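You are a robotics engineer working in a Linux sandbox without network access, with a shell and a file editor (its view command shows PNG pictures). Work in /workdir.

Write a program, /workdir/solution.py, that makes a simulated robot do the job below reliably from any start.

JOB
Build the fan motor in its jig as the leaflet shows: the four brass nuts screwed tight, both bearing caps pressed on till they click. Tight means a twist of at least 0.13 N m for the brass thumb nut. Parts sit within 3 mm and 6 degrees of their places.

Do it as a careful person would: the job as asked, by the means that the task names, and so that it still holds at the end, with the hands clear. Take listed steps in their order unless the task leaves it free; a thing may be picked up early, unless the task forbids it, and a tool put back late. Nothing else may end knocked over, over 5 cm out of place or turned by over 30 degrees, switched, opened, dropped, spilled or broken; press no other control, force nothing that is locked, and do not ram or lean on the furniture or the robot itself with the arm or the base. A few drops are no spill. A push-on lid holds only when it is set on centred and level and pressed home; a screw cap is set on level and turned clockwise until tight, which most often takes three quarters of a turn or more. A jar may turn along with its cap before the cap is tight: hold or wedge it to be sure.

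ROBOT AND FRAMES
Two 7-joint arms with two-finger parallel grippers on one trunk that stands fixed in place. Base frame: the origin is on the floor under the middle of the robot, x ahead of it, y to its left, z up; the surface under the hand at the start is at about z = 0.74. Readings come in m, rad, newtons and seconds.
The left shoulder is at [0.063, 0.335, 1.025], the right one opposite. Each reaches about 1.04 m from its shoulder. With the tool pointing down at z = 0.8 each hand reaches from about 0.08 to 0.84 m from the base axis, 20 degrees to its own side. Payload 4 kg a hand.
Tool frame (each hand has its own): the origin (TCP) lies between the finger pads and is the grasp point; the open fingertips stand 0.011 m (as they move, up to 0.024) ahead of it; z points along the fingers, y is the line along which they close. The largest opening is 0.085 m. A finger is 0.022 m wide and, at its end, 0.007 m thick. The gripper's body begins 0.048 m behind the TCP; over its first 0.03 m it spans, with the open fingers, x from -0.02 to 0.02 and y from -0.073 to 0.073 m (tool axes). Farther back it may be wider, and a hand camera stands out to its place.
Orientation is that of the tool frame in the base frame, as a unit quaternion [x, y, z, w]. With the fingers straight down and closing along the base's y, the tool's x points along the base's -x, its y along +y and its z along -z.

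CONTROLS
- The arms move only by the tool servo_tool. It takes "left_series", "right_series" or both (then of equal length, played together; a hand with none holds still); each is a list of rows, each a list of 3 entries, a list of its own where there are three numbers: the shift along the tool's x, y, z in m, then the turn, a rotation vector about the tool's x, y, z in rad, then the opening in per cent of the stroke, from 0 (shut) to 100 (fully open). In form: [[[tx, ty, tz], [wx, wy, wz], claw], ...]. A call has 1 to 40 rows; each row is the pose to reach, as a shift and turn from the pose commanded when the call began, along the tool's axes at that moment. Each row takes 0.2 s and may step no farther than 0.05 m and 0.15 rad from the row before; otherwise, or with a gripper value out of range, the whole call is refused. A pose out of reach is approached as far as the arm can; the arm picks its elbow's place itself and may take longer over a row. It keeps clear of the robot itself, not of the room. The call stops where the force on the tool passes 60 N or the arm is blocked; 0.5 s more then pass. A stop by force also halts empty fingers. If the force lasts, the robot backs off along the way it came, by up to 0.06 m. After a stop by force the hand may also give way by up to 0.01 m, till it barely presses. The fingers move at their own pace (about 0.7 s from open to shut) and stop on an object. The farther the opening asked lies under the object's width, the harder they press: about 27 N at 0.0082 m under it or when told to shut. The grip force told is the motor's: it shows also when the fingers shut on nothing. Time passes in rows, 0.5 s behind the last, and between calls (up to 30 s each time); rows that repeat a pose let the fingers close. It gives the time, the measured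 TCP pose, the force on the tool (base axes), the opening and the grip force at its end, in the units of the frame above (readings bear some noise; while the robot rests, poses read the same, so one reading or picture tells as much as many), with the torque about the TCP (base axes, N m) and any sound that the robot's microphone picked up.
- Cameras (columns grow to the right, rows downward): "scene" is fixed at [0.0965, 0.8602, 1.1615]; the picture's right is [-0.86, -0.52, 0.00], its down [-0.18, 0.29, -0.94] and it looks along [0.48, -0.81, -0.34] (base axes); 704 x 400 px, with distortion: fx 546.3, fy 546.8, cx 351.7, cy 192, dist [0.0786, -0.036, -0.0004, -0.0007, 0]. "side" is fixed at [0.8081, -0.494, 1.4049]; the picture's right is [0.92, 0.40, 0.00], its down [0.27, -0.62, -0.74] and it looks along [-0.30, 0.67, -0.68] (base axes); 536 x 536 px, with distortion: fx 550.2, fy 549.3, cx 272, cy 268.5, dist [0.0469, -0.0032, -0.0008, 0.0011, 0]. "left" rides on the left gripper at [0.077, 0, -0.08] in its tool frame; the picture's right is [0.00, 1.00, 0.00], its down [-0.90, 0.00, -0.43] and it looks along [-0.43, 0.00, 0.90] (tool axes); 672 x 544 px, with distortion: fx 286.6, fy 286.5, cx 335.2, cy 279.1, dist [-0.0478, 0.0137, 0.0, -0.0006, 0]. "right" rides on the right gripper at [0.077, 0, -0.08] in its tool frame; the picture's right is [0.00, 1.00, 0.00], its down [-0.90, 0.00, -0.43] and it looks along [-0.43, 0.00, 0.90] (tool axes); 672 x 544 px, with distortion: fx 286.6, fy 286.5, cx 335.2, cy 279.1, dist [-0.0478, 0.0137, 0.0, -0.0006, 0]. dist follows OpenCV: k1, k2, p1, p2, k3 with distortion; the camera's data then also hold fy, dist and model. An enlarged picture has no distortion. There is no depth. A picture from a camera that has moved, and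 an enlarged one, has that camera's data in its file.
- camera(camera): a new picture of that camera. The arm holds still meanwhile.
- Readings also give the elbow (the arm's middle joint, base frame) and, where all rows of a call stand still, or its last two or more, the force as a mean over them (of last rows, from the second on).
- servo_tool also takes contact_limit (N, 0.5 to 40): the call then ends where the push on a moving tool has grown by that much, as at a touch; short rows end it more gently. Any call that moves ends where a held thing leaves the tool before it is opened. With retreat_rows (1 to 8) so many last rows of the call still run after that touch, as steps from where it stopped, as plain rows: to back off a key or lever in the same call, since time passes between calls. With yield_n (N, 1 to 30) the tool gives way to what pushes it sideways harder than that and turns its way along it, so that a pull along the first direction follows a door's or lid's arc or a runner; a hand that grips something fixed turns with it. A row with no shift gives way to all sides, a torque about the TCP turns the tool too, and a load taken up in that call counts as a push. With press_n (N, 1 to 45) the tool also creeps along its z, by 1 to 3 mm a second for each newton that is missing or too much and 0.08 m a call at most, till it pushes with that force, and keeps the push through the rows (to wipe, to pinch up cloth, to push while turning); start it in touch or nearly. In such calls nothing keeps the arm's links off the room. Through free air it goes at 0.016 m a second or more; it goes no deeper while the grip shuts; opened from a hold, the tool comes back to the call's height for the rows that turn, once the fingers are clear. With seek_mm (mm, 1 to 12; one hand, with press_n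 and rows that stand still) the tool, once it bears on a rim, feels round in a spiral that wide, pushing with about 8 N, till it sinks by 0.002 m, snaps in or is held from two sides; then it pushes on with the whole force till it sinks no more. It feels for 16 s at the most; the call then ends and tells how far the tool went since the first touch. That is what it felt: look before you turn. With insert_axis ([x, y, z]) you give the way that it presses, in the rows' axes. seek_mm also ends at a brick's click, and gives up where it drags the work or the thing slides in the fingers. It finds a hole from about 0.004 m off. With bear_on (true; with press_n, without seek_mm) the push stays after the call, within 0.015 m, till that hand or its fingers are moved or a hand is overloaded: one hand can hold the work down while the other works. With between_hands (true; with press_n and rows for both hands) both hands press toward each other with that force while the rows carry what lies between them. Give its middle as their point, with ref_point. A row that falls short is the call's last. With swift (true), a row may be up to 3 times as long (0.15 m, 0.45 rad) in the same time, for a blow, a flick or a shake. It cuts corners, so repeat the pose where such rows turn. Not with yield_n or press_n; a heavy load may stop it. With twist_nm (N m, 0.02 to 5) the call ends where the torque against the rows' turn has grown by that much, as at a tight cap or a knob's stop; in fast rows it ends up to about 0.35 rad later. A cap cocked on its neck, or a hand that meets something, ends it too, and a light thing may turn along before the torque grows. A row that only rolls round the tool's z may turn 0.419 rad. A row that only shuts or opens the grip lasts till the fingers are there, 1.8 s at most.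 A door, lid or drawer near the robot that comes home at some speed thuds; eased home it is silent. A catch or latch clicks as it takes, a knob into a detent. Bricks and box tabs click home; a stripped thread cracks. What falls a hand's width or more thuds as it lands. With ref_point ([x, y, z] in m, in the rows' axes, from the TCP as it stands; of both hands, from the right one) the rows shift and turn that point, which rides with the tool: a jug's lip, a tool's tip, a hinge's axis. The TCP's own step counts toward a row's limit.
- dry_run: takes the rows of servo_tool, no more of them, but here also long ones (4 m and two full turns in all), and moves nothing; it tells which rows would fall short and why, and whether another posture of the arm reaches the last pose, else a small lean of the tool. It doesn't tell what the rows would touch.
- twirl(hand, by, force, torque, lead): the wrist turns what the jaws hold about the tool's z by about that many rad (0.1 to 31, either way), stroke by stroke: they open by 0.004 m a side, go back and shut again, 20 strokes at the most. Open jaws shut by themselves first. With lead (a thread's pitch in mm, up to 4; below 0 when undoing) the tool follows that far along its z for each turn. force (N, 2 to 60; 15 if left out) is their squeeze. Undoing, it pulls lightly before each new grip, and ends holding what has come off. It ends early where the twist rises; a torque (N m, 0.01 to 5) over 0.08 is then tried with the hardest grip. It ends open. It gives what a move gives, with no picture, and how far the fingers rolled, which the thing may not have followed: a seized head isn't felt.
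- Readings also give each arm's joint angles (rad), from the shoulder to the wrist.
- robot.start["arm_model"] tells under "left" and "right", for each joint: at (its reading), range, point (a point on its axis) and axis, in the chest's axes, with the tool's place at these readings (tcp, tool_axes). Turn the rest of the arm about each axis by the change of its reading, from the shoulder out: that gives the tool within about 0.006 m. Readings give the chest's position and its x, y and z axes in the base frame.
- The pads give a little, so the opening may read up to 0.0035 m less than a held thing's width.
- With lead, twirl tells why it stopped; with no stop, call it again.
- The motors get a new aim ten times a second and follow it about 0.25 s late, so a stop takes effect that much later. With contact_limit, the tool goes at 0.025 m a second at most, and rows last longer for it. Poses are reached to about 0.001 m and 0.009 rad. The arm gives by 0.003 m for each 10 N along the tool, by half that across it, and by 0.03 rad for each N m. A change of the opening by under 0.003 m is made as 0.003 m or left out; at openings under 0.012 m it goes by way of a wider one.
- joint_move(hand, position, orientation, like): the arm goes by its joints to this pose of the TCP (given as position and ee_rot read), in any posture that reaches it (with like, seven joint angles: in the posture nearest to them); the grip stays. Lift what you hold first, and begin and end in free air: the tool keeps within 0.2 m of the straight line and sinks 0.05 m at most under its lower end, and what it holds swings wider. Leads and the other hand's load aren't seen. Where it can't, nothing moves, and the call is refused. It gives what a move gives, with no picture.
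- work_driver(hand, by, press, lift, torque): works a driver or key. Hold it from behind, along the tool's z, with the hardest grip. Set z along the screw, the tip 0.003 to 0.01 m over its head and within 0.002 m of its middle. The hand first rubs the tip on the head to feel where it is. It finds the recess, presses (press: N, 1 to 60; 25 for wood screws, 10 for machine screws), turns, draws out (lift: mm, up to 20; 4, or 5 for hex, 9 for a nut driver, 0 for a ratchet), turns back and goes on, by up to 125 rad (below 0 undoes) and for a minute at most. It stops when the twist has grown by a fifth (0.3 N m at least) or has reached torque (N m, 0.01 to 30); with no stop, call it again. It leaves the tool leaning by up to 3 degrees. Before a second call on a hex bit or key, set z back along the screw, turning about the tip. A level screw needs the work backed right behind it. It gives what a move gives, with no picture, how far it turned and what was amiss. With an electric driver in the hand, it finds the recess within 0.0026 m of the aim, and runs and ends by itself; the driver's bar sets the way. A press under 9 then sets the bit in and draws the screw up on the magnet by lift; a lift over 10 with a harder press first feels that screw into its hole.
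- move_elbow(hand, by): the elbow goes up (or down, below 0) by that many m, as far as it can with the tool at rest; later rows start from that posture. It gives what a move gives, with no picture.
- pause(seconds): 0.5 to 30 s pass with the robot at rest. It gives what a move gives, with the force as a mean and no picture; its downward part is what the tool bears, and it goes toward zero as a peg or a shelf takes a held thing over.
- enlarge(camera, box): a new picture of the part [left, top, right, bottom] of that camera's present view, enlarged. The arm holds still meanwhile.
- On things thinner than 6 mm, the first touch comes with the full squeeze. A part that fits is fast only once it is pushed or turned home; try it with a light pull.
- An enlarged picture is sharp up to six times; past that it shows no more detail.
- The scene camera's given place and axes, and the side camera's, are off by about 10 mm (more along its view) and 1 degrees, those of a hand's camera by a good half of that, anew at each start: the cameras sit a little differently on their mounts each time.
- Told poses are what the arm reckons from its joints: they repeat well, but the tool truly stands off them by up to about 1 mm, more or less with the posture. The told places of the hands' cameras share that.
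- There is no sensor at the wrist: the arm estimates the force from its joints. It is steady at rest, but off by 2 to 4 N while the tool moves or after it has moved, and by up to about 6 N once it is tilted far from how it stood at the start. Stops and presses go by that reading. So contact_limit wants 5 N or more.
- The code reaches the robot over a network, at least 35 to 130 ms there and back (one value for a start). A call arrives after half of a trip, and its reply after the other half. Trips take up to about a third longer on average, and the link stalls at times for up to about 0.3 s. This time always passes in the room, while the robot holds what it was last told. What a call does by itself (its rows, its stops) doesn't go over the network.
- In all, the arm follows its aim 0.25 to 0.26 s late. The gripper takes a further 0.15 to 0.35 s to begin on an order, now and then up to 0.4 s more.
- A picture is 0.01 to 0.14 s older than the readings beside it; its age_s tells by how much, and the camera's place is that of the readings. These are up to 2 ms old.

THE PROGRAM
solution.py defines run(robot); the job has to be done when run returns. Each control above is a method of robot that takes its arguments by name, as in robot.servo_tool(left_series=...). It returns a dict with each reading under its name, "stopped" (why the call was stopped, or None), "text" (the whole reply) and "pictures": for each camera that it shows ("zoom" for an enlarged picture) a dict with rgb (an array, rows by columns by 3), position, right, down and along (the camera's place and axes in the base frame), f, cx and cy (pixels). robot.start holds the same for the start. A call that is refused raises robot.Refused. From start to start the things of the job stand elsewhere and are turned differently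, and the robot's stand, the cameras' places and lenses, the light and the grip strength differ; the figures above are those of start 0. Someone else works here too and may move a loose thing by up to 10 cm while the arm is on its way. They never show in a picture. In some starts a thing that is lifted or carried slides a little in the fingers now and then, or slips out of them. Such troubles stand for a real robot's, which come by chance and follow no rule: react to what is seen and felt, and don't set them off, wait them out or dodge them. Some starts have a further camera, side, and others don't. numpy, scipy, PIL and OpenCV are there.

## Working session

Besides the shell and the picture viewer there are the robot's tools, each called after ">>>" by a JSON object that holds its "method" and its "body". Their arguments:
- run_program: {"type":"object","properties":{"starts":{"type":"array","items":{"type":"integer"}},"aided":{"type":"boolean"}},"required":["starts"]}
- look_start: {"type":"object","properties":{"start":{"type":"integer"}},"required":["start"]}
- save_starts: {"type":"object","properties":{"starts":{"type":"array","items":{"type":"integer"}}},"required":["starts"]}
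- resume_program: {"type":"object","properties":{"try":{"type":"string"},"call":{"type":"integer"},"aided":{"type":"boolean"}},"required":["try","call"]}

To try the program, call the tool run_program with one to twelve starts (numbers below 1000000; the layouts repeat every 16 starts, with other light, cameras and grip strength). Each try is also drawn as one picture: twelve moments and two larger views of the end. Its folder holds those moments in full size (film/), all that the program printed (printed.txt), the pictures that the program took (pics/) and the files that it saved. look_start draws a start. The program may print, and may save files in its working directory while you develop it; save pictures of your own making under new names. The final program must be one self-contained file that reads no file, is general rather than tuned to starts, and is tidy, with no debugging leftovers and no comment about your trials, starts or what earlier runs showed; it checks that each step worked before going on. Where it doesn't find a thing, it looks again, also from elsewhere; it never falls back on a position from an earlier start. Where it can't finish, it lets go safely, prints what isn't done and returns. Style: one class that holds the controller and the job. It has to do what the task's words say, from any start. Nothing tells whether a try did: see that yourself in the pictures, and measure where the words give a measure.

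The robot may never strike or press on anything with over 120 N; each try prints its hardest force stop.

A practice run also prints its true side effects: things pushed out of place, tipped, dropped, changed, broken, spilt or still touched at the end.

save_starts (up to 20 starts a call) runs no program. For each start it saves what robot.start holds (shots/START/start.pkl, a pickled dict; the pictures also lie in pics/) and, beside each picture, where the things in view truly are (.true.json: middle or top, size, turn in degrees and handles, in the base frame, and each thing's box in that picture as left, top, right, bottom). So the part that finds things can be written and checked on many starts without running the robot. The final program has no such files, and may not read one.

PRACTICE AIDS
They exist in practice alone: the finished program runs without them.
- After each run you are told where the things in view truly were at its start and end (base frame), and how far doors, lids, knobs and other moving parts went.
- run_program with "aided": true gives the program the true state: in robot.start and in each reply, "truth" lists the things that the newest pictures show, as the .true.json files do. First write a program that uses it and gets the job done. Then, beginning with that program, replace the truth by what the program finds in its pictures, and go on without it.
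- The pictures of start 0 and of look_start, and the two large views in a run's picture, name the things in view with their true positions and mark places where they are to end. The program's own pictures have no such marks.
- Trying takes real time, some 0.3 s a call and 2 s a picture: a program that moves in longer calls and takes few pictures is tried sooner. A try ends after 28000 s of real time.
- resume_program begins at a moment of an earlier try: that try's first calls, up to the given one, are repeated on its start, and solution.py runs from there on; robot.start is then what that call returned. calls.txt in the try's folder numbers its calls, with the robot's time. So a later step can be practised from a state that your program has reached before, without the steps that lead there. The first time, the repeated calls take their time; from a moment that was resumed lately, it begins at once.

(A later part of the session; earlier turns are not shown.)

```bash
cd /workdir; cat src/40_find.py src/65_fallen.py
```

```text
    # ------------------------------------------------------------------ finding the parts

    @staticmethod
    def is_mat(rgb):
        red, green, blue = np.moveaxis(rgb, -1, 0)
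        return (green > 1.04 * red + 1) & (green > 0.98 * blue) & (blue > 0.7 * red)

    def colour(self, view, kind, pose):
        """Hue, saturation and brightness of a part's top, with the light's cast taken out."""
        z, radii = LOOKS[kind][:2]
        radius = {"studded bell": 35, "front bell": 33, "rotor": 13}.get(kind, np.mean(radii))
        if tilt_of(pose) > LYING:
            radius, z = 4, np.mean(self.drums(kind)[0][1:])
        pixels = self.project(view, apply(pose, arc(radius, z)[:, :3]))
        rgb = np.median(sample(view.rgb, pixels), axis=0) / self.arms[view.hand].mat * MAT_TINT
        hue, saturation, value = cv2.cvtColor(np.float32([[rgb]]), cv2.COLOR_RGB2HSV)[0, 0]
        return wrap(hue, 360), saturation, value

    def colour_fits(self, view, kind, pose, shaded=False):
        ranges = LOOKS[kind][2:4] if shaded else LOOKS[kind][2:]
        return all(low <= value <= high
                   for value, (low, high) in zip(self.colour(view, kind, pose), ranges))

    def detect(self, view, kinds):
        """Every place in the view where a part of these kinds seems to stand on the bench."""
        cell, level = 0.6, self.bench + 10
        rgb, places = self.plan_view(view, level, cell)
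        field, sightings = self.edge_field(self.slopes(rgb)), []
        screens = [(thing.kind, thing.pose) for thing in self.motor()
                   if thing.kind in ANGULAR]
        for kind in kinds:
            z, radii = LOOKS[kind][:2]
            growth = (view.pose[2, 3] - level) / (view.pose[2, 3] - self.bench - z)
            score = self.correlate(field, np.vstack([arc(growth * r, 0) for r in radii]), cell)
            for peak in self.peaks(score, 21, 4 if kind in LARGE else 10):
                top = self.on_plane(view, self.project(view, places[peak]), self.bench + z)
                pose = upright(top - z * UP)
                if score[peak] < 0.2 or not self.colour_fits(view, kind, pose):
                    continue
                if kind in SQUARE:
                    turns = [pose @ frame(turn=a * UP) for a in np.arange(0, QUARTER, 0.06)]
                    pose = self.search(view, kind, turns, 3)
                pose, support = self.refine(view, kind, pose, (2, 0.5, 0, 0.05), screens)
                rim = self.project(view, apply(pose, arc(radii[-1], z)[:, :3]))
                shown = (sample(np.ones(view.rgb.shape[:2], np.float32), rim) == 1).mean()
                merit = support * score[peak]
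                if support > 0.6 and shown > 0.7 and merit > (0.2 if kind in LARGE else 0.31):
                    sightings.append(Record(kind=kind, pose=pose, merit=merit))
        return sightings

    def register(self, views):
        """Brings the list of loose parts up to date with what the views show."""
        kinds = sorted({step.kind for step in STEPS[self.done:]})
        parts = [part for view in views for part in self.detect(view, kinds)]
        parts.sort(key=lambda part: (part.kind not in LARGE, -part.merit))
        for seen in parts: self.note("  seen", seen.kind, seen.pose[:2, 3], seen.merit)  # DEV
        parts, self.loose = parts + self.loose, []
        for part in parts:
            if all(norm(part.pose[:2, 3] - other.pose[:2, 3]) > self.radius(other.kind) + 5
                   for other in self.loose + self.motor()):
                self.loose.append(part)

    @staticmethod
    def radius(kind):
        if kind == "jig":
            return JIG_HALF[0]
        return HALF_SIDE if kind in SQUARE else PROFILES[kind][-1][0]

    @staticmethod
    def height(kind):
        return {"studded bell": 80, "stator": 36}.get(kind, max(z for _, z in PROFILES[kind]))

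    def map_scenery(self, views):
        """Takes whatever is neither mat nor part for an obstacle; the leaflet leans away."""
        cell = 4.0
        x, y = np.meshgrid(np.arange(-340, 400, cell), np.arange(-560, 560, cell))
        places = np.dstack([x, y, 0 * x]) + (*self.jig[:2, 3], self.bench)
        free, taken = np.zeros((2,) + x.shape, bool)
        for view in views:
            mat = self.is_mat(cv2.GaussianBlur(view.rgb, (0, 0), 1.5)).astype(np.float32)
            other = 1 - mat
            for thing in self.motor() + self.loose:
                points = self.hull(thing.kind)
                pixels = self.project(view, apply(thing.pose, np.r_[points, points * [1, 1, 0]]))
                shape = cv2.convexHull(pixels.clip(-5e3, 5e3).astype(np.int32))
                cv2.fillConvexPoly(other, shape, 0)
            free |= sample(mat, self.project(view, places)) > 0.5
            taken |= sample(other, self.project(view, places)) > 0.5
        taken = ndimage.binary_opening(taken & ~free, np.ones((3, 3)))
        slope = 1.75 * cell * ndimage.distance_transform_edt(~free)
        self.mat = places[free][::3]
        places[..., 2] += np.where(x > 100, slope.clip(0, 260), np.minimum(4 * slope, 48))
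        self.scenery = places[taken]

    def survey(self, shift=(0, 0)):
        views = self.scan(shift)
        for hand, arm in self.arms.items():
            pixels = np.vstack([view.rgb[::4, ::4] for view in views if view.hand == hand])
            arm.mat = np.median(pixels[self.is_mat(pixels)], axis=0)
        self.register(views)
        self.map_scenery(views)

    # ------------------------------------------------------------------ fallen parts

    def middle(self, kind, pose):
        return apply(pose, np.mean(self.drums(kind)[0][1:]) * UP)

    def rims(self, kind):
        return np.vstack([arc(r, z)[:, :3] for r, *ends in self.drums(kind) for z in ends])

    def ways_to_lie(self, kind, place):
        """The poses in which a part may have come to rest there: standing, and on its side."""
        if kind in SQUARE:
            return [[upright(place, yaw) for yaw in np.arange(0, QUARTER, 0.08)]]
        yaws, dips = np.arange(0, 3.1, 0.26), [0]
        if kind == "rotor":
            yaws, dips = np.arange(0, 6.28, 0.09), [0, 0.27, -0.44]
        to_foot = frame(-self.middle(kind, np.eye(4)))
        return [[upright(place)]] + [
            [upright(place + self.radius(kind) * UP, yaw) @ frame(turn=(0, QUARTER + dip, 0))
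             @ to_foot for yaw in yaws] for dip in dips]

    def ground(self, places, things):
        """The height of whatever a part would land on at these places."""
        return np.max([np.full(len(places), self.bench)] + [
            thing.pose[2, 3] + self.surface(thing.kind, apply(inv(thing.pose), places))
            for thing in things], axis=0)

    def rests(self, kind, pose, things):
        """Whether a part at this pose would neither float nor stick in something."""
        points = apply(pose, self.rims(kind) * [0.7, 0.7, 1])
        return -3 < np.percentile(points[:, 2] - self.ground(points, things), 10) < 20

    def confirm(self, views, kind, pose, screens):
        """The share of a part's edges that is found in the three views that show it best."""
        supports = [0.0] * 3
        for view in views:
            whole, shown = (len(self.visible_edges(view, kind, pose, by)) for by in ((), screens))
            fit = self.search(view, kind, [pose], 5, screens)
            fit, support = self.refine(view, kind, fit, (2, 1, 0.03, 0.1), screens)
            if shown > 0.6 * whole and self.colour_fits(view, kind, fit, shaded=True):
                supports.append(support)
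        return np.mean(sorted(supports)[-3:])

    def spot_fallen(self, views, kind, near):
        """The poses of all parts of this kind that lie about `near`, in any way and on anything."""
        things = self.motor() + [part for part in self.loose if part.kind != kind]
        screens = [(thing.kind, thing.pose) for thing in things if thing.kind in ANGULAR]
        span = max(12, 0.8 * self.radius(kind))
        ticks = np.arange(-105, 110, 1.2 * span)
        places = np.stack(np.meshgrid(ticks, ticks, [0.0]), -1).reshape(-1, 3) + near
        places[:, 2] = self.ground(places, [thing for thing in things if thing.kind != "rotor"])
        slack, found = (3, 3, 0.1, 0.1) if kind in LARGE else (3, 0.3, 0.02, 0.2), []
        for place in places:
            outward = unit((place - self.jig[:3, 3]) * [1, 1, 0])
            view = max(views, key=lambda view: unit(view.pose[:3, 3] - place) @ (UP + 0.4 * outward))
            patch = self.project(view, place + np.vstack([arc(r, 5)[:, :3] for r in (3, 6, 9)]))
            if self.is_mat(sample(view.rgb, patch)).mean() > 0.85:
                continue
            coarse = self.coarser(view, 0.3 if kind in LARGE else 1)
            for guesses in self.ways_to_lie(kind, place):
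                pose = self.search(coarse, kind, guesses, span)
                for picture in (coarse, view):
                    pose, support = self.refine(picture, kind, pose, slack, screens)
                if support > 0.5 and self.rests(kind, pose, things):
                    plain = kind not in LARGE and tilt_of(pose) > LYING     # easily mistaken
                    found.append((pose, self.confirm(views, kind, pose, screens) - 0.18 * plain))
        poses, taken = [], [self.middle(thing.kind, thing.pose) for thing in things[1:]]
        taken += [self.seat(step)[:3, 3] for step in STEPS if step.kind == kind]
        apart = np.array([1, 1, kind in LARGE])
        for pose, support in sorted(found, key=lambda fit: -fit[1]):
            middle = self.middle(kind, pose)
            if support > 0.45: self.note("  fallen?", kind, middle - self.jig[:3, 3], tilt_of(pose), support)  # DEV
            if support > 0.62 and all(norm((middle - other) * apart) > 9 for other in taken):
                poses.append(pose)
                taken.append(middle)
        return poses

    def find_fallen(self, kind, near):
        """Looks closely at a place where a part went astray."""
        near = np.r_[near[:2], self.bench + 16]
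        self.engage("left" if near[1] > 0 else "right")
        views = self.circle(self.hand, near + np.c_[80 * CORNERS, np.zeros(4)], 165)
        poses = self.spot_fallen(views, kind, near)
        for pose in poses[:self.needed(kind)][::-1]:
            if tilt_of(pose) < (0.04 if kind in SQUARE else 0.15):
                pose = upright(pose[:3, 3], yaw_of(pose))
                pose = at_height(pose, self.bench) if pose[2, 3] < self.bench + 4 else pose
            self.note("FOUND", kind, pose[:3, 3], pose[:3, 2])  # DEV
            self.forget(kind, pose)
            self.loose.insert(0, Record(kind=kind, pose=pose))

    def forget(self, kind, pose):
        self.loose = [part for part in self.loose
                      if part.kind != kind or norm((part.pose - pose)[:2, 3]) > 14]

    def plan_lying(self, part):
        """Chooses how to take a part that lies on its side.

        It is taken across its axis with the hand leaning one way, to be leant the other way
        afterward. Where there is no room or reach for that, it is first moved as it lies.
        """
        kind, axis = part.kind, part.pose[:3, 2]
        points, best = self.obstacles(part), Record(cost=np.inf, part=part)
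        corner = self.middle(kind, part.pose) + (1 - self.radius(kind)) * UP
        ways = [(turn, *way) for turn in (0, np.pi)
                for way in ((0.65, -0.6, 6.5), (-0.6, 0.65, 6.5), (-0.4, 0.85, 8))]
        ways += [(turn, lean, lean, ahead) for turn in (-QUARTER, QUARTER)
                 for lean in (0, 0.2, 0.4) for ahead in (6, 11, 15)]
        if kind == "rotor":
            corner = apply(part.pose, 84 * UP)
            corner[2] = max(corner[2] - 15, self.bench + 1)
            ways = [(np.pi, lean, lean - tilt_of(part.pose), 5)
                    for lean in tilt_of(part.pose) - np.array([0.8, 0.95, 1.1])]
            ways += [(turn, lean, lean, 9) for turn in (0, np.pi) for lean in (0, 0.2, 0.4)]
        for (turn, lean, after, ahead), hand in product(ways, HANDS):
            heading, side = np.arctan2(axis[1], axis[0]) + turn, 1 if lean >= 0 else -1
            width = self.height(kind) if abs(turn) == QUARTER else GRIPS[kind][0]
            tool = (upright(corner, heading) @ tool_frame((-side * ahead, 0, 0), 0, lean)
                    @ frame((11 * side, 0, -self.fingertip(width))))
            if self.reaches(hand, tool) and self.reaches(hand, shifted(tool, 50 * UP)):
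                room = self.clearances(points, tool, width + 2 * GAP).min()
                cost = (max(7 - room, 0) + 20 * (room < 0) + 8 * (lean == after)
                        + 3 * max(abs(lean), abs(after)) + 0.2 * self.twist(hand, tool) ** 2)
                if cost < best.cost:
                    best = Record(cost=cost, part=part, hand=hand, lean=lean, after=after,
                                  grip=inv(part.pose) @ tool, width=width, pose=part.pose)
                    best.room = room  # DEV
        return best

    def turn_over(self, part):
        """Brings a lying part to a free spot: upright, or else so that it can be turned next."""
        kind, plan = part.kind, self.plan_lying(part)
        self.take(plan)
        self.lift()
        hand, held, tip = self.hand, self.held, self.fingertip(plan.width)
        tool, spot = tool_frame((0, 0, 0), 0, plan.after), self.free_spot("stator")
        points = apply(tool, np.r_[apply(held.pose, self.rims(kind)), [(11, 0, tip), (-11, 0, tip)]])
        tool = shifted(tool, -np.r_[self.middle(kind, tool @ held.pose)[:2], points[:, 2].min() - 1])
        if plan.after == plan.lean:
            tools = [spot @ frame(turn=a * UP) @ tool for a in np.arange(0, 6.28, 0.5)]
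            pose = min((tool @ held.pose for tool in tools if self.reaches(hand, tool)),
                       key=lambda pose: self.plan_lying(Record(kind=kind, pose=pose)).cost,
                       default=held.origin)
        else:
            pose = self.best_turn(spot, 30, tool) @ tool @ held.pose
            if kind == "rotor":     # it stands only if it is set down quite upright
                self.travel(hand, shifted(pose, 20 * UP) @ inv(held.pose))
                view = self.shoot(hand, self.span(kind, self.tool(hand) @ held.pose), 20)
                seen, _ = self.locate(view, kind, [view.tool @ held.pose], 6, (2, 2, 0.04, 0), ())
                held.pose, pose = inv(view.tool) @ seen, at_height(pose, self.bench - 1)
        self.set_down(pose)
        self.loose.pop(0)
        self.find_fallen(kind, spot[:3, 3])
```

```bash
cd /workdir; cat src/50_plan.py src/60_handle.py
```

```text
    # ------------------------------------------------------------------ room to move

    def seat(self, step, turn=0.0):
        """The pose of a step's part in the motor, which has a little play in the jig."""
        return self.jig @ self.stack @ upright(step.place, turn)

    def motor(self, built=None):
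        """The jig and the parts that are fitted so far."""
        return [Record(kind="jig", pose=self.jig)] + [
            Record(kind=step.kind, pose=self.seat(step)) for step in STEPS[:built or self.done]]

    def hull(self, kind):
        """Points on the top and the edges of a shape."""
        ticks = np.arange(-68, 69, 4.0)
        grid = np.stack(np.meshgrid(ticks, ticks), -1).reshape(-1, 2)
        top = np.c_[grid, self.surface(kind, grid)]
        return np.vstack([top[top[:, 2] > 0], self.outline(kind, np.array([1e3, 0, 0]))[::2, :3]])

    def obstacles(self, but=None, built=None):
        """Points on all that stands about; the loose rotor tips easily and gets a wider berth."""
        clouds = [self.scenery]
        for thing in self.motor(built) + self.loose:
            points = self.hull(thing.kind)
            if thing.kind == "rotor" and any(thing is part for part in self.loose):
                points += 4 * unit(points * [1, 1, 0])
            if thing is not but:
                clouds.append(apply(thing.pose, points))
        return np.vstack(clouds)

    def clearances(self, points, pose, opening, hollow=True):
        """How far the points keep from each section of the hand, from the pads to the camera."""
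        pad, tip = opening / 2, self.fingertip(opening)
        back, front, inner, outer, end = np.array([
            (-11, 11, pad, pad + 7.3, tip), (-8, 8, pad, pad + 13.3, tip - 6),
            (-19.5, 19.5, pad, pad + 13, tip - 36), (-14, 14, pad, pad + 30, tip - 40),
            (-14, 14, 15, min(pad + 43, 74), tip - 55), (-14, 14, 0, min(pad + 56, 74), -48),
            (-38, 38, 0, 38, -85), (-55, 98, 0, 16, -80)]).T[..., None]
        x, y, z = apply(inv(pose), points[norm(points[:, :2] - pose[:2, 3], axis=1) < 125]).T
        gaps = [back - x, x - front, hollow * inner - abs(y), abs(y) - outer, z - end]
        return np.maximum.reduce(gaps).min(axis=1, initial=50)

    def headroom(self, points, kind, pose):
        """How far a carried part keeps from the points and from the bench."""
        size = self.radius(kind) * (1.31 if kind in SQUARE else 1)
        lows = apply(pose, np.outer((0, 0.4, 1), self.height(kind) * UP))[:, None]
        lows[..., 2] -= size * np.sin(tilt_of(pose))
        gaps = np.maximum(norm((points - lows)[..., :2], axis=2) - size, (lows - points)[..., 2])
        return min(gaps.min(), lows[..., 2].min() - self.bench - 5)

    def grip(self, kind, lean, aside=0):
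        """The tool's pose in the frame of a part that it takes with this lean."""
        width, height = GRIPS[kind]
        offset = aside or min(25 * np.tan(lean), 12 if kind in SQUARE else 6)
        crossing = (height + (11 - offset) * np.sin(lean)) * UP
        return tool_frame(crossing, 0, lean) @ frame((offset, 0, -self.fingertip(width)))

    def stance(self, hand, kind, pose, grip, points, gap, rise):
        """The best way round to hold a part at this pose, with a cost for crowding."""
        middle = apply(pose, (0, 0, min(self.height(kind), 50)))
        points = points[(norm(points[:, :2] - middle[:2], axis=1) < 140)
                        & (points[:, 2] > pose[2, 3] + min(GRIPS[kind][1], 14) - 0.5)]
        best = Record(cost=np.inf)
        for turn in np.arange(0, 6.28, QUARTER if kind in SQUARE else QUARTER / 8):
            turned = pose @ frame(turn=turn * UP)
            tool = turned @ grip
            if not (self.reaches(hand, tool) and self.reaches(hand, shifted(tool, rise * UP))):
                continue
            room = self.clearances(points, tool, min(GRIPS[kind][0] + 2 * gap, 85))
            ray = unit((tool @ self.arms[hand].mount)[:3, 3] + 25 * UP - middle)
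            along = (points - middle) @ ray
            hidden = ((along > 25) & (norm(np.cross(points - middle, ray), axis=1) < 9)).any()
            cost = ((np.maximum(7 - room, 0) ** 2).sum() / 16 + 20 * (room.min() < 0) + 2 * hidden
                    + 0.2 * self.twist(hand, tool) ** 2)
            if cost < best.cost:
                best = Record(cost=cost, pose=turned)
                best.room = room.min()  # DEV
        return best

    def plan(self, part, goal, rise, built=None):
        """Chooses the hand and the grip with which to bring a loose part to the goal."""
        points, best = self.obstacles(part, built), Record(cost=np.inf, part=part)
        leans = (0, 0.05, 0.1, 0.15, 0.21, 0.28, 0.36, 0.45, 0.55, 0.65)
        for (lean, aside), hand in product([*product(leans, [0]), *product(leans[:7], (-5, 5))],
                                           HANDS):
            cost = 20 * lean + 1.5 * abs(aside)
            if cost < best.cost:
                grip = self.grip(part.kind, lean, aside)
                pick = self.stance(hand, part.kind, part.pose, grip, points, GAP, 50)
                place = self.stance(hand, part.kind, goal, grip, points, 2, rise)
                cost += pick.cost + place.cost
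            if cost < best.cost:
                best = Record(cost=cost, part=part, hand=hand, lean=lean, grip=grip,
                              width=GRIPS[part.kind][0], pose=pick.pose, goal=place.pose)
                best.room = pick.room  # DEV
        return best

    def travel(self, hand, goal, opening=None):
        """Takes the hand to the goal, or as low over it as is clear, passing over all things.

        A part is carried low, and the fingers go to a new opening only once they are clear.
        """
        arm, points, margin = self.arms[hand], self.obstacles(), 15
        widths = {self.width(hand), opening or self.width(hand)}

        def room(pose):
            gap = min(self.clearances(points, pose, width, hollow=False).min() for width in widths)
            if self.held:
                gap = min(gap, self.headroom(points, self.held.kind, pose @ self.held.pose))
            return gap

        way, floor = self.sweep(hand, goal), []
        for pose in way:
            z = min(arm.aim[2, 3], goal[2, 3])
            while (gap := room(at_height(pose, z))) < margin:
                z += max(margin - gap, 4)
            floor.append(z)
        floor[0], floor[-1] = max(floor[0], arm.aim[2, 3]), max(floor[-1], goal[2, 3])
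        along = np.array([norm(pose[:2, 3] - goal[:2, 3]) for pose in way])
        crest = np.minimum(np.maximum.accumulate(floor), np.maximum.accumulate(floor[::-1])[::-1])
        crest = (crest - 1.5 * abs(along - along[:, None])).max(axis=1)
        if not self.held:
            crest = np.maximum(crest, [pose[2, 3] for pose in way])
        path = [self.within_reach(hand, at_height(pose, z))
                for pose, z in zip(way + [goal], [*crest, floor[-1]])]
        if floor[0] > arm.aim[2, 3] + 1:
            self.move(hand, self.within_reach(hand, at_height(arm.aim, floor[0])), step=30)
        arm.opening = opening or arm.opening
        if self.move(hand, *path, step=30 if self.held else 40, hold=1)["stopped"]:
            raise RuntimeError(f"the {hand} hand was stopped on its way")

    # ------------------------------------------------------------------ close looks

    def span(self, kind, pose):
        """Points that frame a shape in a picture."""
        size, top = self.radius(kind), self.height(kind)
        return apply(pose, [(*size * corner, z) for corner in CORNERS for z in (0, top)])

    def coarser(self, view, factor):
        rgb = cv2.resize(view.rgb, None, fx=factor, fy=factor, interpolation=cv2.INTER_AREA)
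        return Record(**{**vars(view), "rgb": rgb, "slopes": self.slopes(rgb), "f": view.f * factor,
                         "centre": (view.centre + 0.5) * factor - 0.5})

    def locate(self, view, kind, guesses, span, slack=(2, 0.5, 0, 0.03), screens=None):
        """Finds a shape near the guessed poses, allowing for what hides it."""
        if screens is None:
            screens = [(thing.kind, thing.pose) for thing in self.motor()
                       if norm((thing.pose - guesses[0])[:3, 3]) > 4 or thing.kind != kind]
            if self.held:
                screens.append((self.held.kind, view.tool @ self.held.pose))
        if kind == "nut":   # its knurl has to blur into a plain rim
            view = self.coarser(view, min(1.5 / self.scale(view, guesses[0][:3, 3]), 1))
        pose = self.search(view, kind, guesses, span, screens)
        pose, support = self.refine(view, kind, pose, slack, screens)
        self.note("  locate", kind, pose[:3, 3] - guesses[0][:3, 3], 1e3 * wrap(yaw_of(pose) - yaw_of(guesses[0])), support)  # DEV
        return pose, support

    def housing(self):
        """The uppermost of the square parts in the jig, or the empty jig."""
        return [thing for thing in self.motor() if thing.kind in ANGULAR][-1]

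    def sight_motor(self, view):
        """Brings the motor's place in the jig, and that of its shaft's end, up to date."""
        housing = self.housing()
        turns = [housing.pose @ frame(turn=a * UP) for a in (0, -0.02, 0.02, -0.04, 0.04, -0.06)]
        pose, support = self.locate(view, housing.kind, turns, 4)
        if support < 0.4:
            return False
        self.stack = at_height(inv(self.jig) @ pose, 0)
        if any(thing.kind == "rotor" for thing in self.motor()):
            upright_end = self.jig @ self.stack @ frame(SHAFT_END * UP)
            pose, support = self.locate(view, "shaft", [upright_end], 4, (2, 0.1, 0, 0))
            if support > 0.55:
                self.sway = (pose - upright_end)[:3, 3] * [1, 1, 0]
        return True

    def gauge(self, view, play):
        """Measures how the held part sits in the fingers; gives how far it has slid down.

        For a small part a slide looks much like a level shift, so only shifts up to `play` count
        as such.
        """
        held = self.held
        guess, soft = view.tool @ held.pose, held.kind == "felt ring"
        squash = np.diag([1, min((view.width + 0.6) / GRIPS[held.kind][0], 1) if soft else 1, 1, 1])
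        guesses = [shifted(guess, -slide * UP) @ squash for slide in np.arange(-6, 15, 1.5)]
        tilt = {"rotor": 0.006}.get(held.kind, 0.02 * (held.kind in SQUARE))
        pose, support = self.locate(view, held.kind, guesses, 1.3, (2, 1.5, tilt, 0.05), screens=())
        if support < (0.45 if soft else 0.35):
            raise RuntimeError(f"the {held.kind} does not sit right in the fingers")
        pose = pose @ inv(squash)
        shift = (pose - guess)[:3, 3]
        if held.kind not in LARGE:
            ray = apply(pose, 0.8 * self.height(held.kind) * UP) - view.pose[:3, 3]
            shift, ahead = shift - ray * shift[2] / ray[2], guess[:3, 0]
            if abs(shift @ ahead) > play:
                shift = shift - ray * (shift @ ahead) / (ray @ ahead)
            pose = shifted(guess, shift)
        self.note("  gauge", held.kind, (inv(guess) @ pose)[:3, 3], 1e3 * Rotation.from_matrix((inv(guess) @ pose)[:3, :3]).as_rotvec(), support)  # DEV
        held.pose = inv(view.tool) @ pose
        return -shift[2]

    # ------------------------------------------------------------------ taking and putting down

    def park(self, hand):
        if norm((self.rest_pose(hand) - self.tool(hand))[:3, 3]) > 5:
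            self.travel(hand, self.rest_pose(hand))

    def engage(self, hand):
        """Makes this the working hand, with its elbow up and the other one out of the way."""
        self.park(*set(HANDS) - {hand})
        self.hand, self.jig = hand, self.arms[hand].jig
        if abs(self.joints(hand)[4]) > 0.5:
            self.travel(hand, self.arms[hand].aim)
            self.command("move_elbow", hand=hand, by=0.3)
            self.arms[hand].aim = self.tool(hand)

    def approach(self, plan):
        """Finds the part once more from close by and lowers the open fingers round it."""
        if plan.cost == np.inf:
            raise RuntimeError(f"the {plan.part.kind} is out of reach")
        hand, kind, arm = plan.hand, plan.part.kind, self.arms[plan.hand]
        self.note("PICK", kind, hand, plan.lean, plan.cost, plan.pose[:3, 3], tilt_of(plan.pose), plan.room)  # DEV
        self.engage(hand)
        self.last_kind, self.last_seen = kind, plan.pose[:3, 3]
        guess = shifted(plan.pose, (self.jig[2, 3] - self.bench) * UP)
        way, rise = guess[:3, 2], self.height(kind) - GRIPS[kind][1] + 20
        if tilt_of(guess) > LYING:
            way, rise = UP, 2 * self.radius(kind) + 12
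        hover = shifted(guess @ plan.grip, rise * way)
        above = self.vantage(hand, guess[:3, 3], yaw_of(hover), plan.lean, 130, 0.1)
        try:
            for lookout in (hover, above):
                self.travel(hand, lookout, opening=plan.width + 2 * GAP)
                view = self.shoot(hand, self.span(kind, guess), 20)
                pose, support = self.locate(view, kind, [guess], 8)
                if support > 0.5:
                    break
            else:
                raise RuntimeError(f"the {kind} is no longer where it was seen")
            if lookout is above:
                self.travel(hand, hover)
        finally:
            self.loose = [other for other in self.loose if other is not plan.part]
        tool = pose @ plan.grip
        self.move(hand, self.within_reach(hand, shifted(tool, (arm.aim - tool)[2, 3] * way)))
        self.move(hand, tool, step=5, contact_limit=TOUCH)
        short = (self.tool(hand) - tool)[:3, 3]
        if norm(short) > 3:
            raise RuntimeError(f"the fingers did not get round the {kind}")
        return Record(kind=kind, origin=pose, pose=inv(shifted(tool, short * UP)) @ pose)

    def take(self, plan):
        part, hand = self.approach(plan), plan.hand
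        if part.kind == "felt ring":
            self.pinch(hand, plan.width)
        else:
            self.set_grip(hand, 0)
            if abs(self.width(hand) + 0.4 - plan.width) > 1.5:
                raise RuntimeError(f"the fingers missed the {part.kind}")
        self.note("  gripped", part.kind, self.width(hand), self.squeeze(hand))  # DEV
        self.held, part.width = part, self.width(hand)

    def lift(self):
        """Lifts the held part a little; gives a picture of it in the fingers."""
        hand, held = self.hand, self.held
        self.move(hand, shifted(self.arms[hand].aim, 12 * UP), step=6, hold=1)
        return self.shoot(hand, self.span(held.kind, self.tool(hand) @ held.pose), 20)

    def pick(self, plan):
        self.take(plan)
        if self.gauge(self.lift(), 1.6) > (20 if plan.part.kind == "rotor" else 2.5):
            raise RuntimeError(f"the {plan.part.kind} slid in the fingers as it was lifted")

    def carry(self, *poses, **options):
        """Moves the held part through these poses; gives its height over the last one."""
        self.move(self.hand, *(pose @ inv(self.held.pose) for pose in poses), **options)
        return (self.tool(self.hand) @ self.held.pose - poses[-1])[2, 3]

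    def release(self):
        self.held = None
        self.set_grip(self.hand, self.width(self.hand) + 6)
        self.move(self.hand, shifted(self.arms[self.hand].aim, 16 * UP), step=6, hold=1)

    def free_spot(self, kind):
        """A pose on the bare mat, with room round it, that both hands reach easily."""
        room = cKDTree(self.obstacles()[:, :2]).query(self.mat[:, :2])[0]
        cost = (norm(self.mat[:, :2] - (500, 0), axis=1)
                + 20 * np.maximum(1.3 * self.radius(kind) + 32 - room, 0)
                + 20 * np.maximum(120 - norm(self.mat - self.jig[:3, 3], axis=1), 0))
        return upright(self.mat[cost.argmin()])

    def best_turn(self, goal, rise, grip):
        """The goal of the held part, turned so that the hand has the most room there."""
        stance = self.stance(self.hand, self.held.kind, goal, grip, self.obstacles(), GAP, rise)
        if stance.cost == np.inf:
            raise RuntimeError(f"the hand cannot bring the {self.held.kind} there")
        return stance.pose

    def set_down(self, pose):
        held, self.last_seen = self.held, pose[:3, 3]
        self.note("SET DOWN", held.kind, pose[:3, 3])  # DEV
        if norm((self.tool(self.hand) @ held.pose - pose)[:2, 3]) > 3:
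            self.travel(self.hand, shifted(pose, 15 * UP) @ inv(held.pose))
        self.carry(shifted(pose, -0.7 * UP), step=3, contact_limit=TOUCH)
        self.release()
        self.loose.insert(0, Record(kind=held.kind, pose=pose))
```

```bash
cd /workdir; cat src/70_fit.py src/80_job.py src/90_run.py; cat dev/p4.py dev/build.sh dev/hooks.py
```

```text
    # ------------------------------------------------------------------ fitting

    def line_up(self, step, turn):
        """Shows the held part and the motor in one picture; gives the part's place from it."""
        hand, held = self.hand, self.held
        over = self.seat(step, turn) @ frame((0, 0, step.entry - step.place[2] + 15))
        for back in (self.radius(held.kind), self.radius(held.kind) + 25):
            self.travel(hand, over @ frame((-back, 0, 0)) @ inv(held.pose))
            housing = self.housing()
            view = self.shoot(hand, np.vstack([self.span(held.kind, self.tool(hand) @ held.pose),
                                               self.span(housing.kind, housing.pose)]), 3)
            self.gauge(view, 0.8)
            if self.sight_motor(view):
                self.offered, self.last_seen = step, over[:3, 3]
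                return self.seat(step, turn)
        raise RuntimeError("the motor is not seen in its jig")

    def feel_round(self, centre):
        """Sinks the held part slowly in a widening spiral, till it is in or pushes back."""
        shares = np.linspace(0, 1, 30)
        poses = [centre @ frame((radius * np.cos(a), 0.7 * radius * np.sin(a), z),
                                0.012 * np.sin(1.6 * a) * UP)
                 for radius, a, z in zip(np.interp(shares, (0, 0.6, 1), (0.4, 1.3, 0.3)),
                                         26 * shares, 0.5 - 5 * shares)]
        self.play({self.hand: [pose @ inv(self.held.pose) for pose in poses]}, contact_limit=TOUCH)

    def insert(self, step, turn):
        """Lowers the held part into its place, feeling for the way where it catches."""
        entry = step.entry - step.place[2]
        home = {"nut": 6.8, "blue cap": 5, "black cap": 5}.get(step.kind, 2.5)
        soft = step.kind == "felt ring"
        past = 1.0 if soft else 4.0
        for offsets in (((0, 0), (0, 0)), ((0, 0), (1.2, 0), (-1.2, 0)), ((0, 1), (0, -1))):
            seat = self.line_up(step, turn)
            sway = self.sway * (step.kind != "nut")

            def way(height):
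                return shifted(seat, height * UP + sway * np.clip((height - entry + 7) / 4, 0, 1))

            height = (self.arms[self.hand].aim @ self.held.pose - seat)[2, 3]
            self.carry(way(max(height, entry + 10)), step=14)
            height = self.carry(way(entry + 4), step=5, contact_limit=TOUCH)
            if soft:    # it would cock on the bearing without being felt
                self.carry(way(10), step=5, contact_limit=TOUCH)
                self.feel_round(way(8.5))
                height = 4
            for offset in (*offsets, None):
                marks = [mark for mark in (entry - 3, entry - 7) if 0 < mark < height]
                height = self.carry(*map(way, [*marks, -past]), step=2.5, contact_limit=TOUCH) - past
                self.note("  touch", (inv(seat) @ self.tool(self.hand) @ self.held.pose)[:3, 3], self.reading[f"{self.hand}_ft_force"])  # DEV
                if height < home:
                    return
                if offset:
                    self.carry(way(height + 1) @ frame((*offset, 0)))
                    self.feel_round(way(height) @ frame((*offset, 0)))
                    self.note("  felt round", offset, not self.reading["stopped"])  # DEV
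                    height -= 5
        raise RuntimeError(f"the {step.kind} does not go down into its place")

    def jog(self, step):
        """Circles round a felt ring that may sit cocked, the fingers just open, till it drops."""
        pose = shifted(self.seat(step), 4 * UP)
        plan = self.plan(Record(kind=step.kind, pose=pose), pose, 20)
        self.engage(plan.hand)
        for turn in (0, QUARTER, -QUARTER):
            tool = shifted(self.seat(step, yaw_of(plan.pose) - yaw_of(pose) + turn), 4 * UP) @ plan.grip
            if self.reaches(plan.hand, tool):
                self.travel(plan.hand, shifted(tool, 20 * UP), plan.width + 2 * GAP)
                self.move(plan.hand, tool, step=5, contact_limit=TOUCH)
                self.set_grip(plan.hand, plan.width + 0.2)
                self.play({plan.hand: [shifted(tool, 2 * np.sin(a / 4) * np.r_[np.cos(a), np.sin(a), 0])
                                       for a in np.linspace(0, 4 * np.pi, 24)]})
                self.release()

    def press_cap(self):
        """Presses the held cap on till it clicks, with the fingertips where it slides in them."""
        hand, arm = self.hand, self.arms[self.hand]
        if "snap" not in self.sounds:
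            self.move(hand, shifted(arm.aim, -20 * UP), step=1.5, contact_limit=28)
        self.release()
        for force in (30, 40):
            if "snap" in self.sounds:
                break
            over = arm.aim
            self.set_grip(hand, 13)
            self.move(hand, shifted(over, -32 * UP), step=1.5, contact_limit=force)
            self.move(hand, over, step=6, hold=1)
        if "snap" not in self.sounds:
            raise RuntimeError("the cap did not click")

    def screw_nut(self, step):
        """Runs the nut down in long, light strokes and has the wrist tighten it."""
        hand, arm = self.hand, self.arms[self.hand]
        middle = at_height(self.tool(hand) @ self.held.pose, self.seat(step)[2, 3] + 7.5)[:3, 3]
        outward = self.bearing_from_shoulder(hand, middle)
        for lean in np.arange(0, 0.3, 0.01):
            pose = tool_frame(middle, outward, lean) @ frame((0, 0, 2.5 - self.fingertip(18)))
            if self.reaches(hand, pose):
                break
        self.held = None
        self.set_grip(hand, 25)
        self.move(hand, *self.sweep(hand, pose))
        neutral = arm.roll_sense * self.joints(hand)[6]
        self.note("  screw", lean, neutral, np.array(self.reading[f"{hand}_joint angles"]))  # DEV

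        def roll(start, end):
            angles = np.linspace(start, end, int(abs(end - start) / 0.41) + 2)
            if self.play({hand: [pose @ frame(turn=a * UP) for a in angles]})["stopped"]:
                raise RuntimeError("the hand was stopped while it turned the nut")

        angle = 0.0
        for _ in range(round(NUT_TURNS * np.pi / STROKE)):
            roll(angle, neutral - STROKE)
            self.set_grip(hand, 14)
            if self.width(hand) < 16:
                raise RuntimeError("the nut has left its stud")
            angle = neutral + STROKE
            roll(neutral - STROKE, angle)
            self.set_grip(hand, 25)
        roll(angle, 0.0)
        for count, torque in enumerate(TORQUES):
            self.command("twirl", hand=hand, by=1.5 * max(count - 1, 1), lead=PITCH, torque=torque)
            tight = "torque asked for" in (self.reading["stopped"] or "")
            arm.aim, arm.opening = self.tool(hand), self.width(hand)
            self.move(hand, *self.sweep(hand, pose))
            if tight and count:
                break
        self.move(hand, self.within_reach(hand, shifted(pose, 16 * UP)), step=6, hold=1)
        if not tight:
            raise RuntimeError("the nut did not come tight")

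    def is_home(self, step, pose):
        return pose is not None and (pose - self.seat(step))[2, 3] < 2.7 and tilt_of(pose) < 0.08

    def inspect(self, step, twists):
        """Where the step's part is seen over its place, if at all.

        The hand looks from these directions in turn; None stands for where it is.
        """
        hand, seat, found = self.hand, self.seat(step), None
        outward = self.bearing_from_shoulder(hand, seat[:3, 3])
        for twist in twists:
            if twist is not None:
                self.travel(hand, self.vantage(hand, seat[:3, 3], outward + twist, 0.1, 60, 0.5), 60)
            housing = self.housing()
            view = self.shoot(hand, np.vstack([self.span(housing.kind, housing.pose)[4:],
                                               self.span(step.kind, seat)]), 5)
            if step.kind in SQUARE:
                pose, support = self.locate(view, step.kind, [seat], 4, (2, 3, 0.03, 0.05))
            else:
                self.sight_motor(view)
                seat = self.seat(step)
                heights = [shifted(seat, z * UP) for z in range(10)]
                pose, support = self.locate(view, step.kind, heights, 1, (0.5, 2, 0.02, 0))
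            self.note("  inspect", step.kind, (pose - seat)[:3, 3], tilt_of(pose), support, np.array(self.colour(view, step.kind, pose)))  # DEV
            if support > 0.58 and self.colour_fits(view, step.kind, pose, shaded=True):
                found = upright(pose[:3, 3], yaw_of(pose))
                if self.is_home(step, pose):
                    break
        return found

    # ------------------------------------------------------------------ the job

    def needed(self, kind):
        return sum(step.kind == kind for step in STEPS[self.done:])

    def stock(self, kind):
        """The likeliest loose parts of this kind, as many as are still needed."""
        return [part for part in self.loose if part.kind == kind][:self.needed(kind)]

    def missing(self, kind):
        return len(self.stock(kind)) < self.needed(kind)

    def take_stock(self):
        """Looks over the bench, from new places for as long as a part is missing."""
        for shift in ((0, 0), (-70, -70), (70, 70), (-70, 70), (70, -70)):
            self.survey(shift)
            self.note("STOCK", [(part.kind, *np.rint(part.pose[:2, 3]).astype(int).tolist()) for part in self.loose])  # DEV
            if not any(map(self.missing, GRIPS)):
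                return

    def comb_bench(self, kind):
        """Seeks a missing part from afar, and then from close by all over the mat."""
        self.park(self.hand)
        self.take_stock()
        places = [self.jig[:3, 3] + (x, y, 0)
                  for x, y in product((-170, 0, 130), range(-360, 361, 180))]
        for place in sorted(places, key=lambda place: norm(place - self.last_seen)):
            if self.missing(kind):
                self.find_fallen(kind, place)

    def clear_round_jig(self):
        """Moves aside the parts that the growing motor would put out of reach."""
        for part in [part for kind in GRIPS if kind not in LARGE for part in self.stock(kind)]:
            spot = self.free_spot(part.kind)
            plan = self.plan(part, spot, 40)
            if self.plan(part, spot, 40, built=len(STEPS)).cost > plan.cost + AWKWARD:
                self.pick(plan)
                self.set_down(plan.goal)

    def fetch(self, step):
        """Picks up the step's part; gives its place in the motor, turned to suit the hand."""
        kind, seat = step.kind, self.seat(step)
        rise = max(step.entry, 90 if kind == "rotor" else 60) - step.place[2] + 20
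        for _ in range(3):
            for part in [part for part in self.stock(kind) if tilt_of(part.pose) > LYING][:1]:
                self.turn_over(part)
        plans = [self.plan(part, seat, rise) for part in self.stock(kind)
                 if tilt_of(part.pose) < LYING]
        if not plans:
            raise RuntimeError(f"no {kind} stands ready")
        plan = min(plans, key=lambda plan: plan.cost - plan.part.pose[2, 3])
        if plan.cost > AWKWARD:
            relay = self.plan(plan.part, self.free_spot(kind), 40)
            if relay.cost + AWKWARD / 2 < plan.cost:
                self.pick(relay)
                self.set_down(relay.goal)
                plan = self.plan(self.loose[0], seat, rise)
        self.pick(plan)
        return plan.goal

    def fit(self, step):
        """Does one step of the leaflet, going on from where an earlier attempt left the part."""
        pose = None
        if self.offered is step:
            self.engage("left" if self.jig[1, 3] > 0 else "right")
            if step.kind == "felt ring":
                self.jog(step)
            pose = self.inspect(step, (0, 1.2))
        if pose is not None:
            self.forget(step.kind, pose)
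        if pose is not None and step.kind in FASTENED:
            self.take(self.plan(Record(kind=step.kind, pose=pose), pose, 20))
        elif self.is_home(step, pose):
            return
        else:
            if pose is not None:
                self.loose.insert(0, Record(kind=step.kind, pose=pose))
            if self.missing(step.kind):
                self.comb_bench(step.kind)
            self.sounds = ""
            self.insert(step, yaw_of(self.fetch(step)) - yaw_of(self.seat(step)))
        if step.kind == "nut":
            self.screw_nut(step)
        elif step.kind in FASTENED:
            self.press_cap()
        else:
            self.release()
        if not self.is_home(step, self.inspect(step, (None, 0, 1.2, -1.2))):
            raise RuntimeError(f"the {step.kind} is not seen in its place")

    def withdraw(self):
        """Puts back what the working hand holds and takes both hands clear of the work."""
        if self.held:
            with suppress(RuntimeError):
                self.set_down(self.held.origin)
        self.release()
        for hand in sorted(HANDS, key=lambda hand: hand != self.hand):
            self.park(hand)

    def recover(self):
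        """Finds out how things lie after something has gone wrong."""
        self.withdraw()
        for hand in HANDS:
            self.straighten(hand)
        self.survey()
        self.find_fallen(self.last_kind, self.last_seen)

    def persist(self, action, *arguments):
        """Tries an action till it works, recovering between the attempts."""
        for attempt in range(1, ATTEMPTS + 1):
            try:
                if attempt > 1:
                    self.recover()
                return action(*arguments)
            except (RuntimeError, self.robot.Refused) as trouble:
                self.note("TROUBLE", trouble)  # DEV
                if attempt == ATTEMPTS:
                    raise
                print(f"Trying again: {trouble}.")

    def build(self):
        try:
            for hand in HANDS:
                self.straighten(hand)
            self.find_jig()
            self.calibrate_hands()
            self.take_stock()
            self.persist(self.clear_round_jig)
            for step in STEPS:
                self.persist(self.fit, step)
                self.done += 1
            print("The fan motor is built.")
        except (RuntimeError, self.robot.Refused) as trouble:
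            self.note("GAVE UP", traceback.format_exc())  # DEV
            print(f"Stopped: {trouble}. Not fitted:",
                  ", ".join(step.kind for step in STEPS[self.done:]))
        if self.jig is not None:
            with suppress(RuntimeError, self.robot.Refused):
                self.withdraw()


def run(robot):
    FanMotorBuilder(robot).build()
def run(robot):
    robot=Spy(robot); b=robot.b=FanMotorBuilder(robot)
    try: b.build()
    except Exception: b.note("CRASH",traceback.format_exc())
    b.note("END",b.done)
#!/bin/bash
# build.sh probe.py : dev build with hooks ; build.sh final : clean build
cd /workdir
if [ "$1" = final ]; then cat src/*.py | grep -v '# DEV$' > solution.py; else cat src/[0-8]*.py dev/hooks.py $1 > solution.py; fi
python3 -m py_compile solution.py && wc -l solution.py

    # DEV hooks
    def note(self, *a):
        print("%.0f#%d" % (self.reading["clock"], self.robot.n), *[np.round(x, 2).tolist() if isinstance(x, (np.ndarray, float, np.floating)) else x for x in a], file=self.robot.out, flush=True)


import pickle, sys, traceback
class Spy:
    def __init__(s, robot):
        s.r = robot; s.start = robot.start; s.Refused = robot.Refused; s.n = 0; s.b = None; s.big = {}
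        s.out = open("log.txt", "w"); s.pk = open("log.pkl", "wb")
    def __getattr__(s, name):
        def f(**k):
            r = getattr(s.r, name)(**k); s.n += 1
            rec = dict(n=s.n, name=name, args=k, stack=[x.name for x in traceback.extract_stack()[-9:-1]],
                       reply={a: b for a, b in r.items() if a != "pictures"},
                       pics={c: {a: b for a, b in p.items() if a != "rgb"} for c, p in r["pictures"].items()})
            if s.b is not None:
                rec["state"] = {a: b for a, b in vars(s.b).items() if a not in ("robot", "arms", "reading", "views") and not (a in ("scenery", "mat") and s.big.get(a) is b)}
                s.big = dict(vars(s.b))
                rec["arms"] = {h: {a: b for a, b in vars(m).items() if a != "lens"} for h, m in s.b.arms.items()}
            pickle.dump(rec, s.pk); s.pk.flush()
            odd = {a: b for a, b in r.items() if not a.startswith(("left_", "right_", "chest")) and a not in ("text", "clock", "pictures", "truth", "taken") and b is not None and "joints allow" not in a}
            if odd and name != "enlarge": print("   >#%d" % s.n, name, odd, file=s.out, flush=True)
            return r
        return f
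```

```bash
cd /workdir; cat dev/t31.py dev/t29.py dev/p7.py; nproc
```

```text
import sys,time; sys.path.insert(0,'dev')
from t28 import *
import off
off.ROTOR_DRUMS[:]=[(21.85,37,55),(3.3,.5,29),(3.3,64,117.5)]
C=[c for c in cases(sorted(glob.glob('runs/026*'))) if c['kind']=='rotor']; b=builder(0); ims=[]
def flat(v):
    rgb=cv2.GaussianBlur(v.rgb,(0,0),.7)+5; rgb=600*rgb/rgb.mean(2,keepdims=True)-470
    return Record(**{**vars(v),'rgb':rgb,'slopes':b.slopes(rgb)})
for c in C:
    views=[flat(view_of(b,x)) for x in c['rs']]; t=[t for t in c['truth'] if 'rotor' in t['name']][0]
    p=1e3*np.array(t['centre']); p[2]=b.bench
    for v in views:
        co=b.coarser(v,.4); pose=b.search(co,'rotor',b.ways_to_lie('rotor',p)[1+(t['tilt']>95)],17.5)
        for w in (co,v): pose,s=b.refine(w,'rotor',pose,(3,.5,.01,.1))
        print(pose[:3,3],tilt_of(pose).round(2),s.round(2)); ims.append(draw(b,v,[('rotor',pose)],crop=300))
sheet(ims,6)
import sys,time; sys.path.insert(0,'dev')
from t28 import *
C=cases(sys.argv[1:]); b=builder(0); N=pickle.load(open('/tmp/newcal.pkl','rb'))
for c in [c for c in C[:14] if c["kind"] in __import__("os").environ.get("K",c["kind"])]:
    kind=c['kind']; r=c['rs'][-1]; restore(b,r); h=r['args']['camera']
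    if (c['run'],h) in N: b.arms[h].correction=N[c['run'],h][0]
    views=[view_of(b,x,keep=True) for x in c['rs']]
    near=np.mean([b.on_plane(v,[336,272],b.bench+16) for v in views],0)
    ts=[((1e3*np.array(t['centre'])-b.jig[:3,3]).round().tolist(),t['tilt']) for t in c['truth'] if kind.split()[0] in t['name'] and 'cap' not in t['name'] and norm(1e3*np.array(t['centre'])-near)<150]
    print('==',c['run'],r['n'],kind,ts); t=time.time(); L=[]; b.note=lambda *a:L.append(a)
    P=b.spot_fallen(views,kind,near)
    print('   ',{(*np.rint(a[2]).astype(int).tolist(),round(float(a[3]),1)):round(float(a[4]),2) for a in L},len(P),round(time.time()-t))
NAMES={'bearing':'sleeve bearing','blue cap':'blue bearing','black cap':'black bearing','felt ring':'felt','studded bell':'studded','front bell':'front end'}
def tru(b,kind,near=None):
    r=b.robot.pause(seconds=0.5)
    return [(np.rint(1e3*np.array(t['centre'])).tolist(),t['tilt'],t['yaw']) for t in r.get('truth',[]) if NAMES.get(kind,kind) in t['name'] and (near is None or norm(1e3*np.array(t['centre'][:2])-near[:2])<70)]
def lay(b,kind,spot):
    part=b.stock(kind)[0]; best=None
    for part in b.stock(kind):
      for hand in HANDS:
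        grip=b.grip(kind,0.7); s=b.stance(hand,kind,part.pose,grip,b.obstacles(part),GAP,50)
        if best is None or s.cost<best.cost: best=Record(cost=s.cost,part=part,hand=hand,lean=.7,grip=grip,width=GRIPS[kind][0],pose=getattr(s,'pose',None),room=getattr(s,'room',0))
    b.take(best); b.lift(); held=b.held; tip=b.fingertip(best.width); tool=tool_frame((0,0,0),0,-0.7)
    rims=np.vstack([arc(b.radius(kind),z) for z in (0,b.height(kind))])
    points=apply(tool,np.r_[apply(held.pose,rims[:,:3]),[(11,0,tip),(-11,0,tip)]]); foot=np.r_[points[:-2,:2].mean(0),points[:,2].min()-1]
    s=b.best_turn(spot,30,shifted(tool,-foot)); b.set_down(s@shifted(tool,-foot)@held.pose); b.loose.pop(0)
    b.note('LAID',kind,tru(b,kind,spot[:3,3]))
def topple(b,spot,tilt=0.25):
    plan=b.plan(b.stock('rotor')[0],spot,40); b.pick(plan)
    b.travel(b.hand,shifted(plan.goal,15*UP)@inv(b.held.pose))
    b.carry(shifted(plan.goal,8*UP)@frame(turn=(0,tilt,0)),step=5); b.release(); b.robot.pause(seconds=3)
    b.note('TOPPLED',tru(b,'rotor'))
def setup(robot):
    robot=Spy(robot); b=robot.b=FanMotorBuilder(robot)
    for hand in HANDS: b.straighten(hand)
    b.find_jig(); b.calibrate_hands(); b.take_stock(); return b
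def run(robot):
    b=setup(robot)
    for kind in ['bearing','slinger','nut','spacer','thrust ring','rotor']:
        try:
            spot=b.free_spot('stator')
            if kind=='rotor': topple(b,spot)
            else: lay(b,kind,spot)
            b.find_fallen(kind,spot[:3,3]+(20,10,0))
            part=[p for p in b.stock(kind) if tilt_of(p.pose)>LYING][0]
            if kind=='rotor':
                b.raise_rotor(part); b.note('RAISED',tru(b,kind),tilt_of(b.tool(b.hand)@b.held.pose))
                b.set_down(b.best_turn(b.free_spot('rotor'),30,inv(b.held.pose)))
            else: b.turn_over(part)
            b.note('RESULT',kind,tru(b,kind,b.last_seen))
        except Exception:
            b.note('FAIL',traceback.format_exc(),tru(b,kind))
            with suppress(Exception): b.withdraw()
2
```

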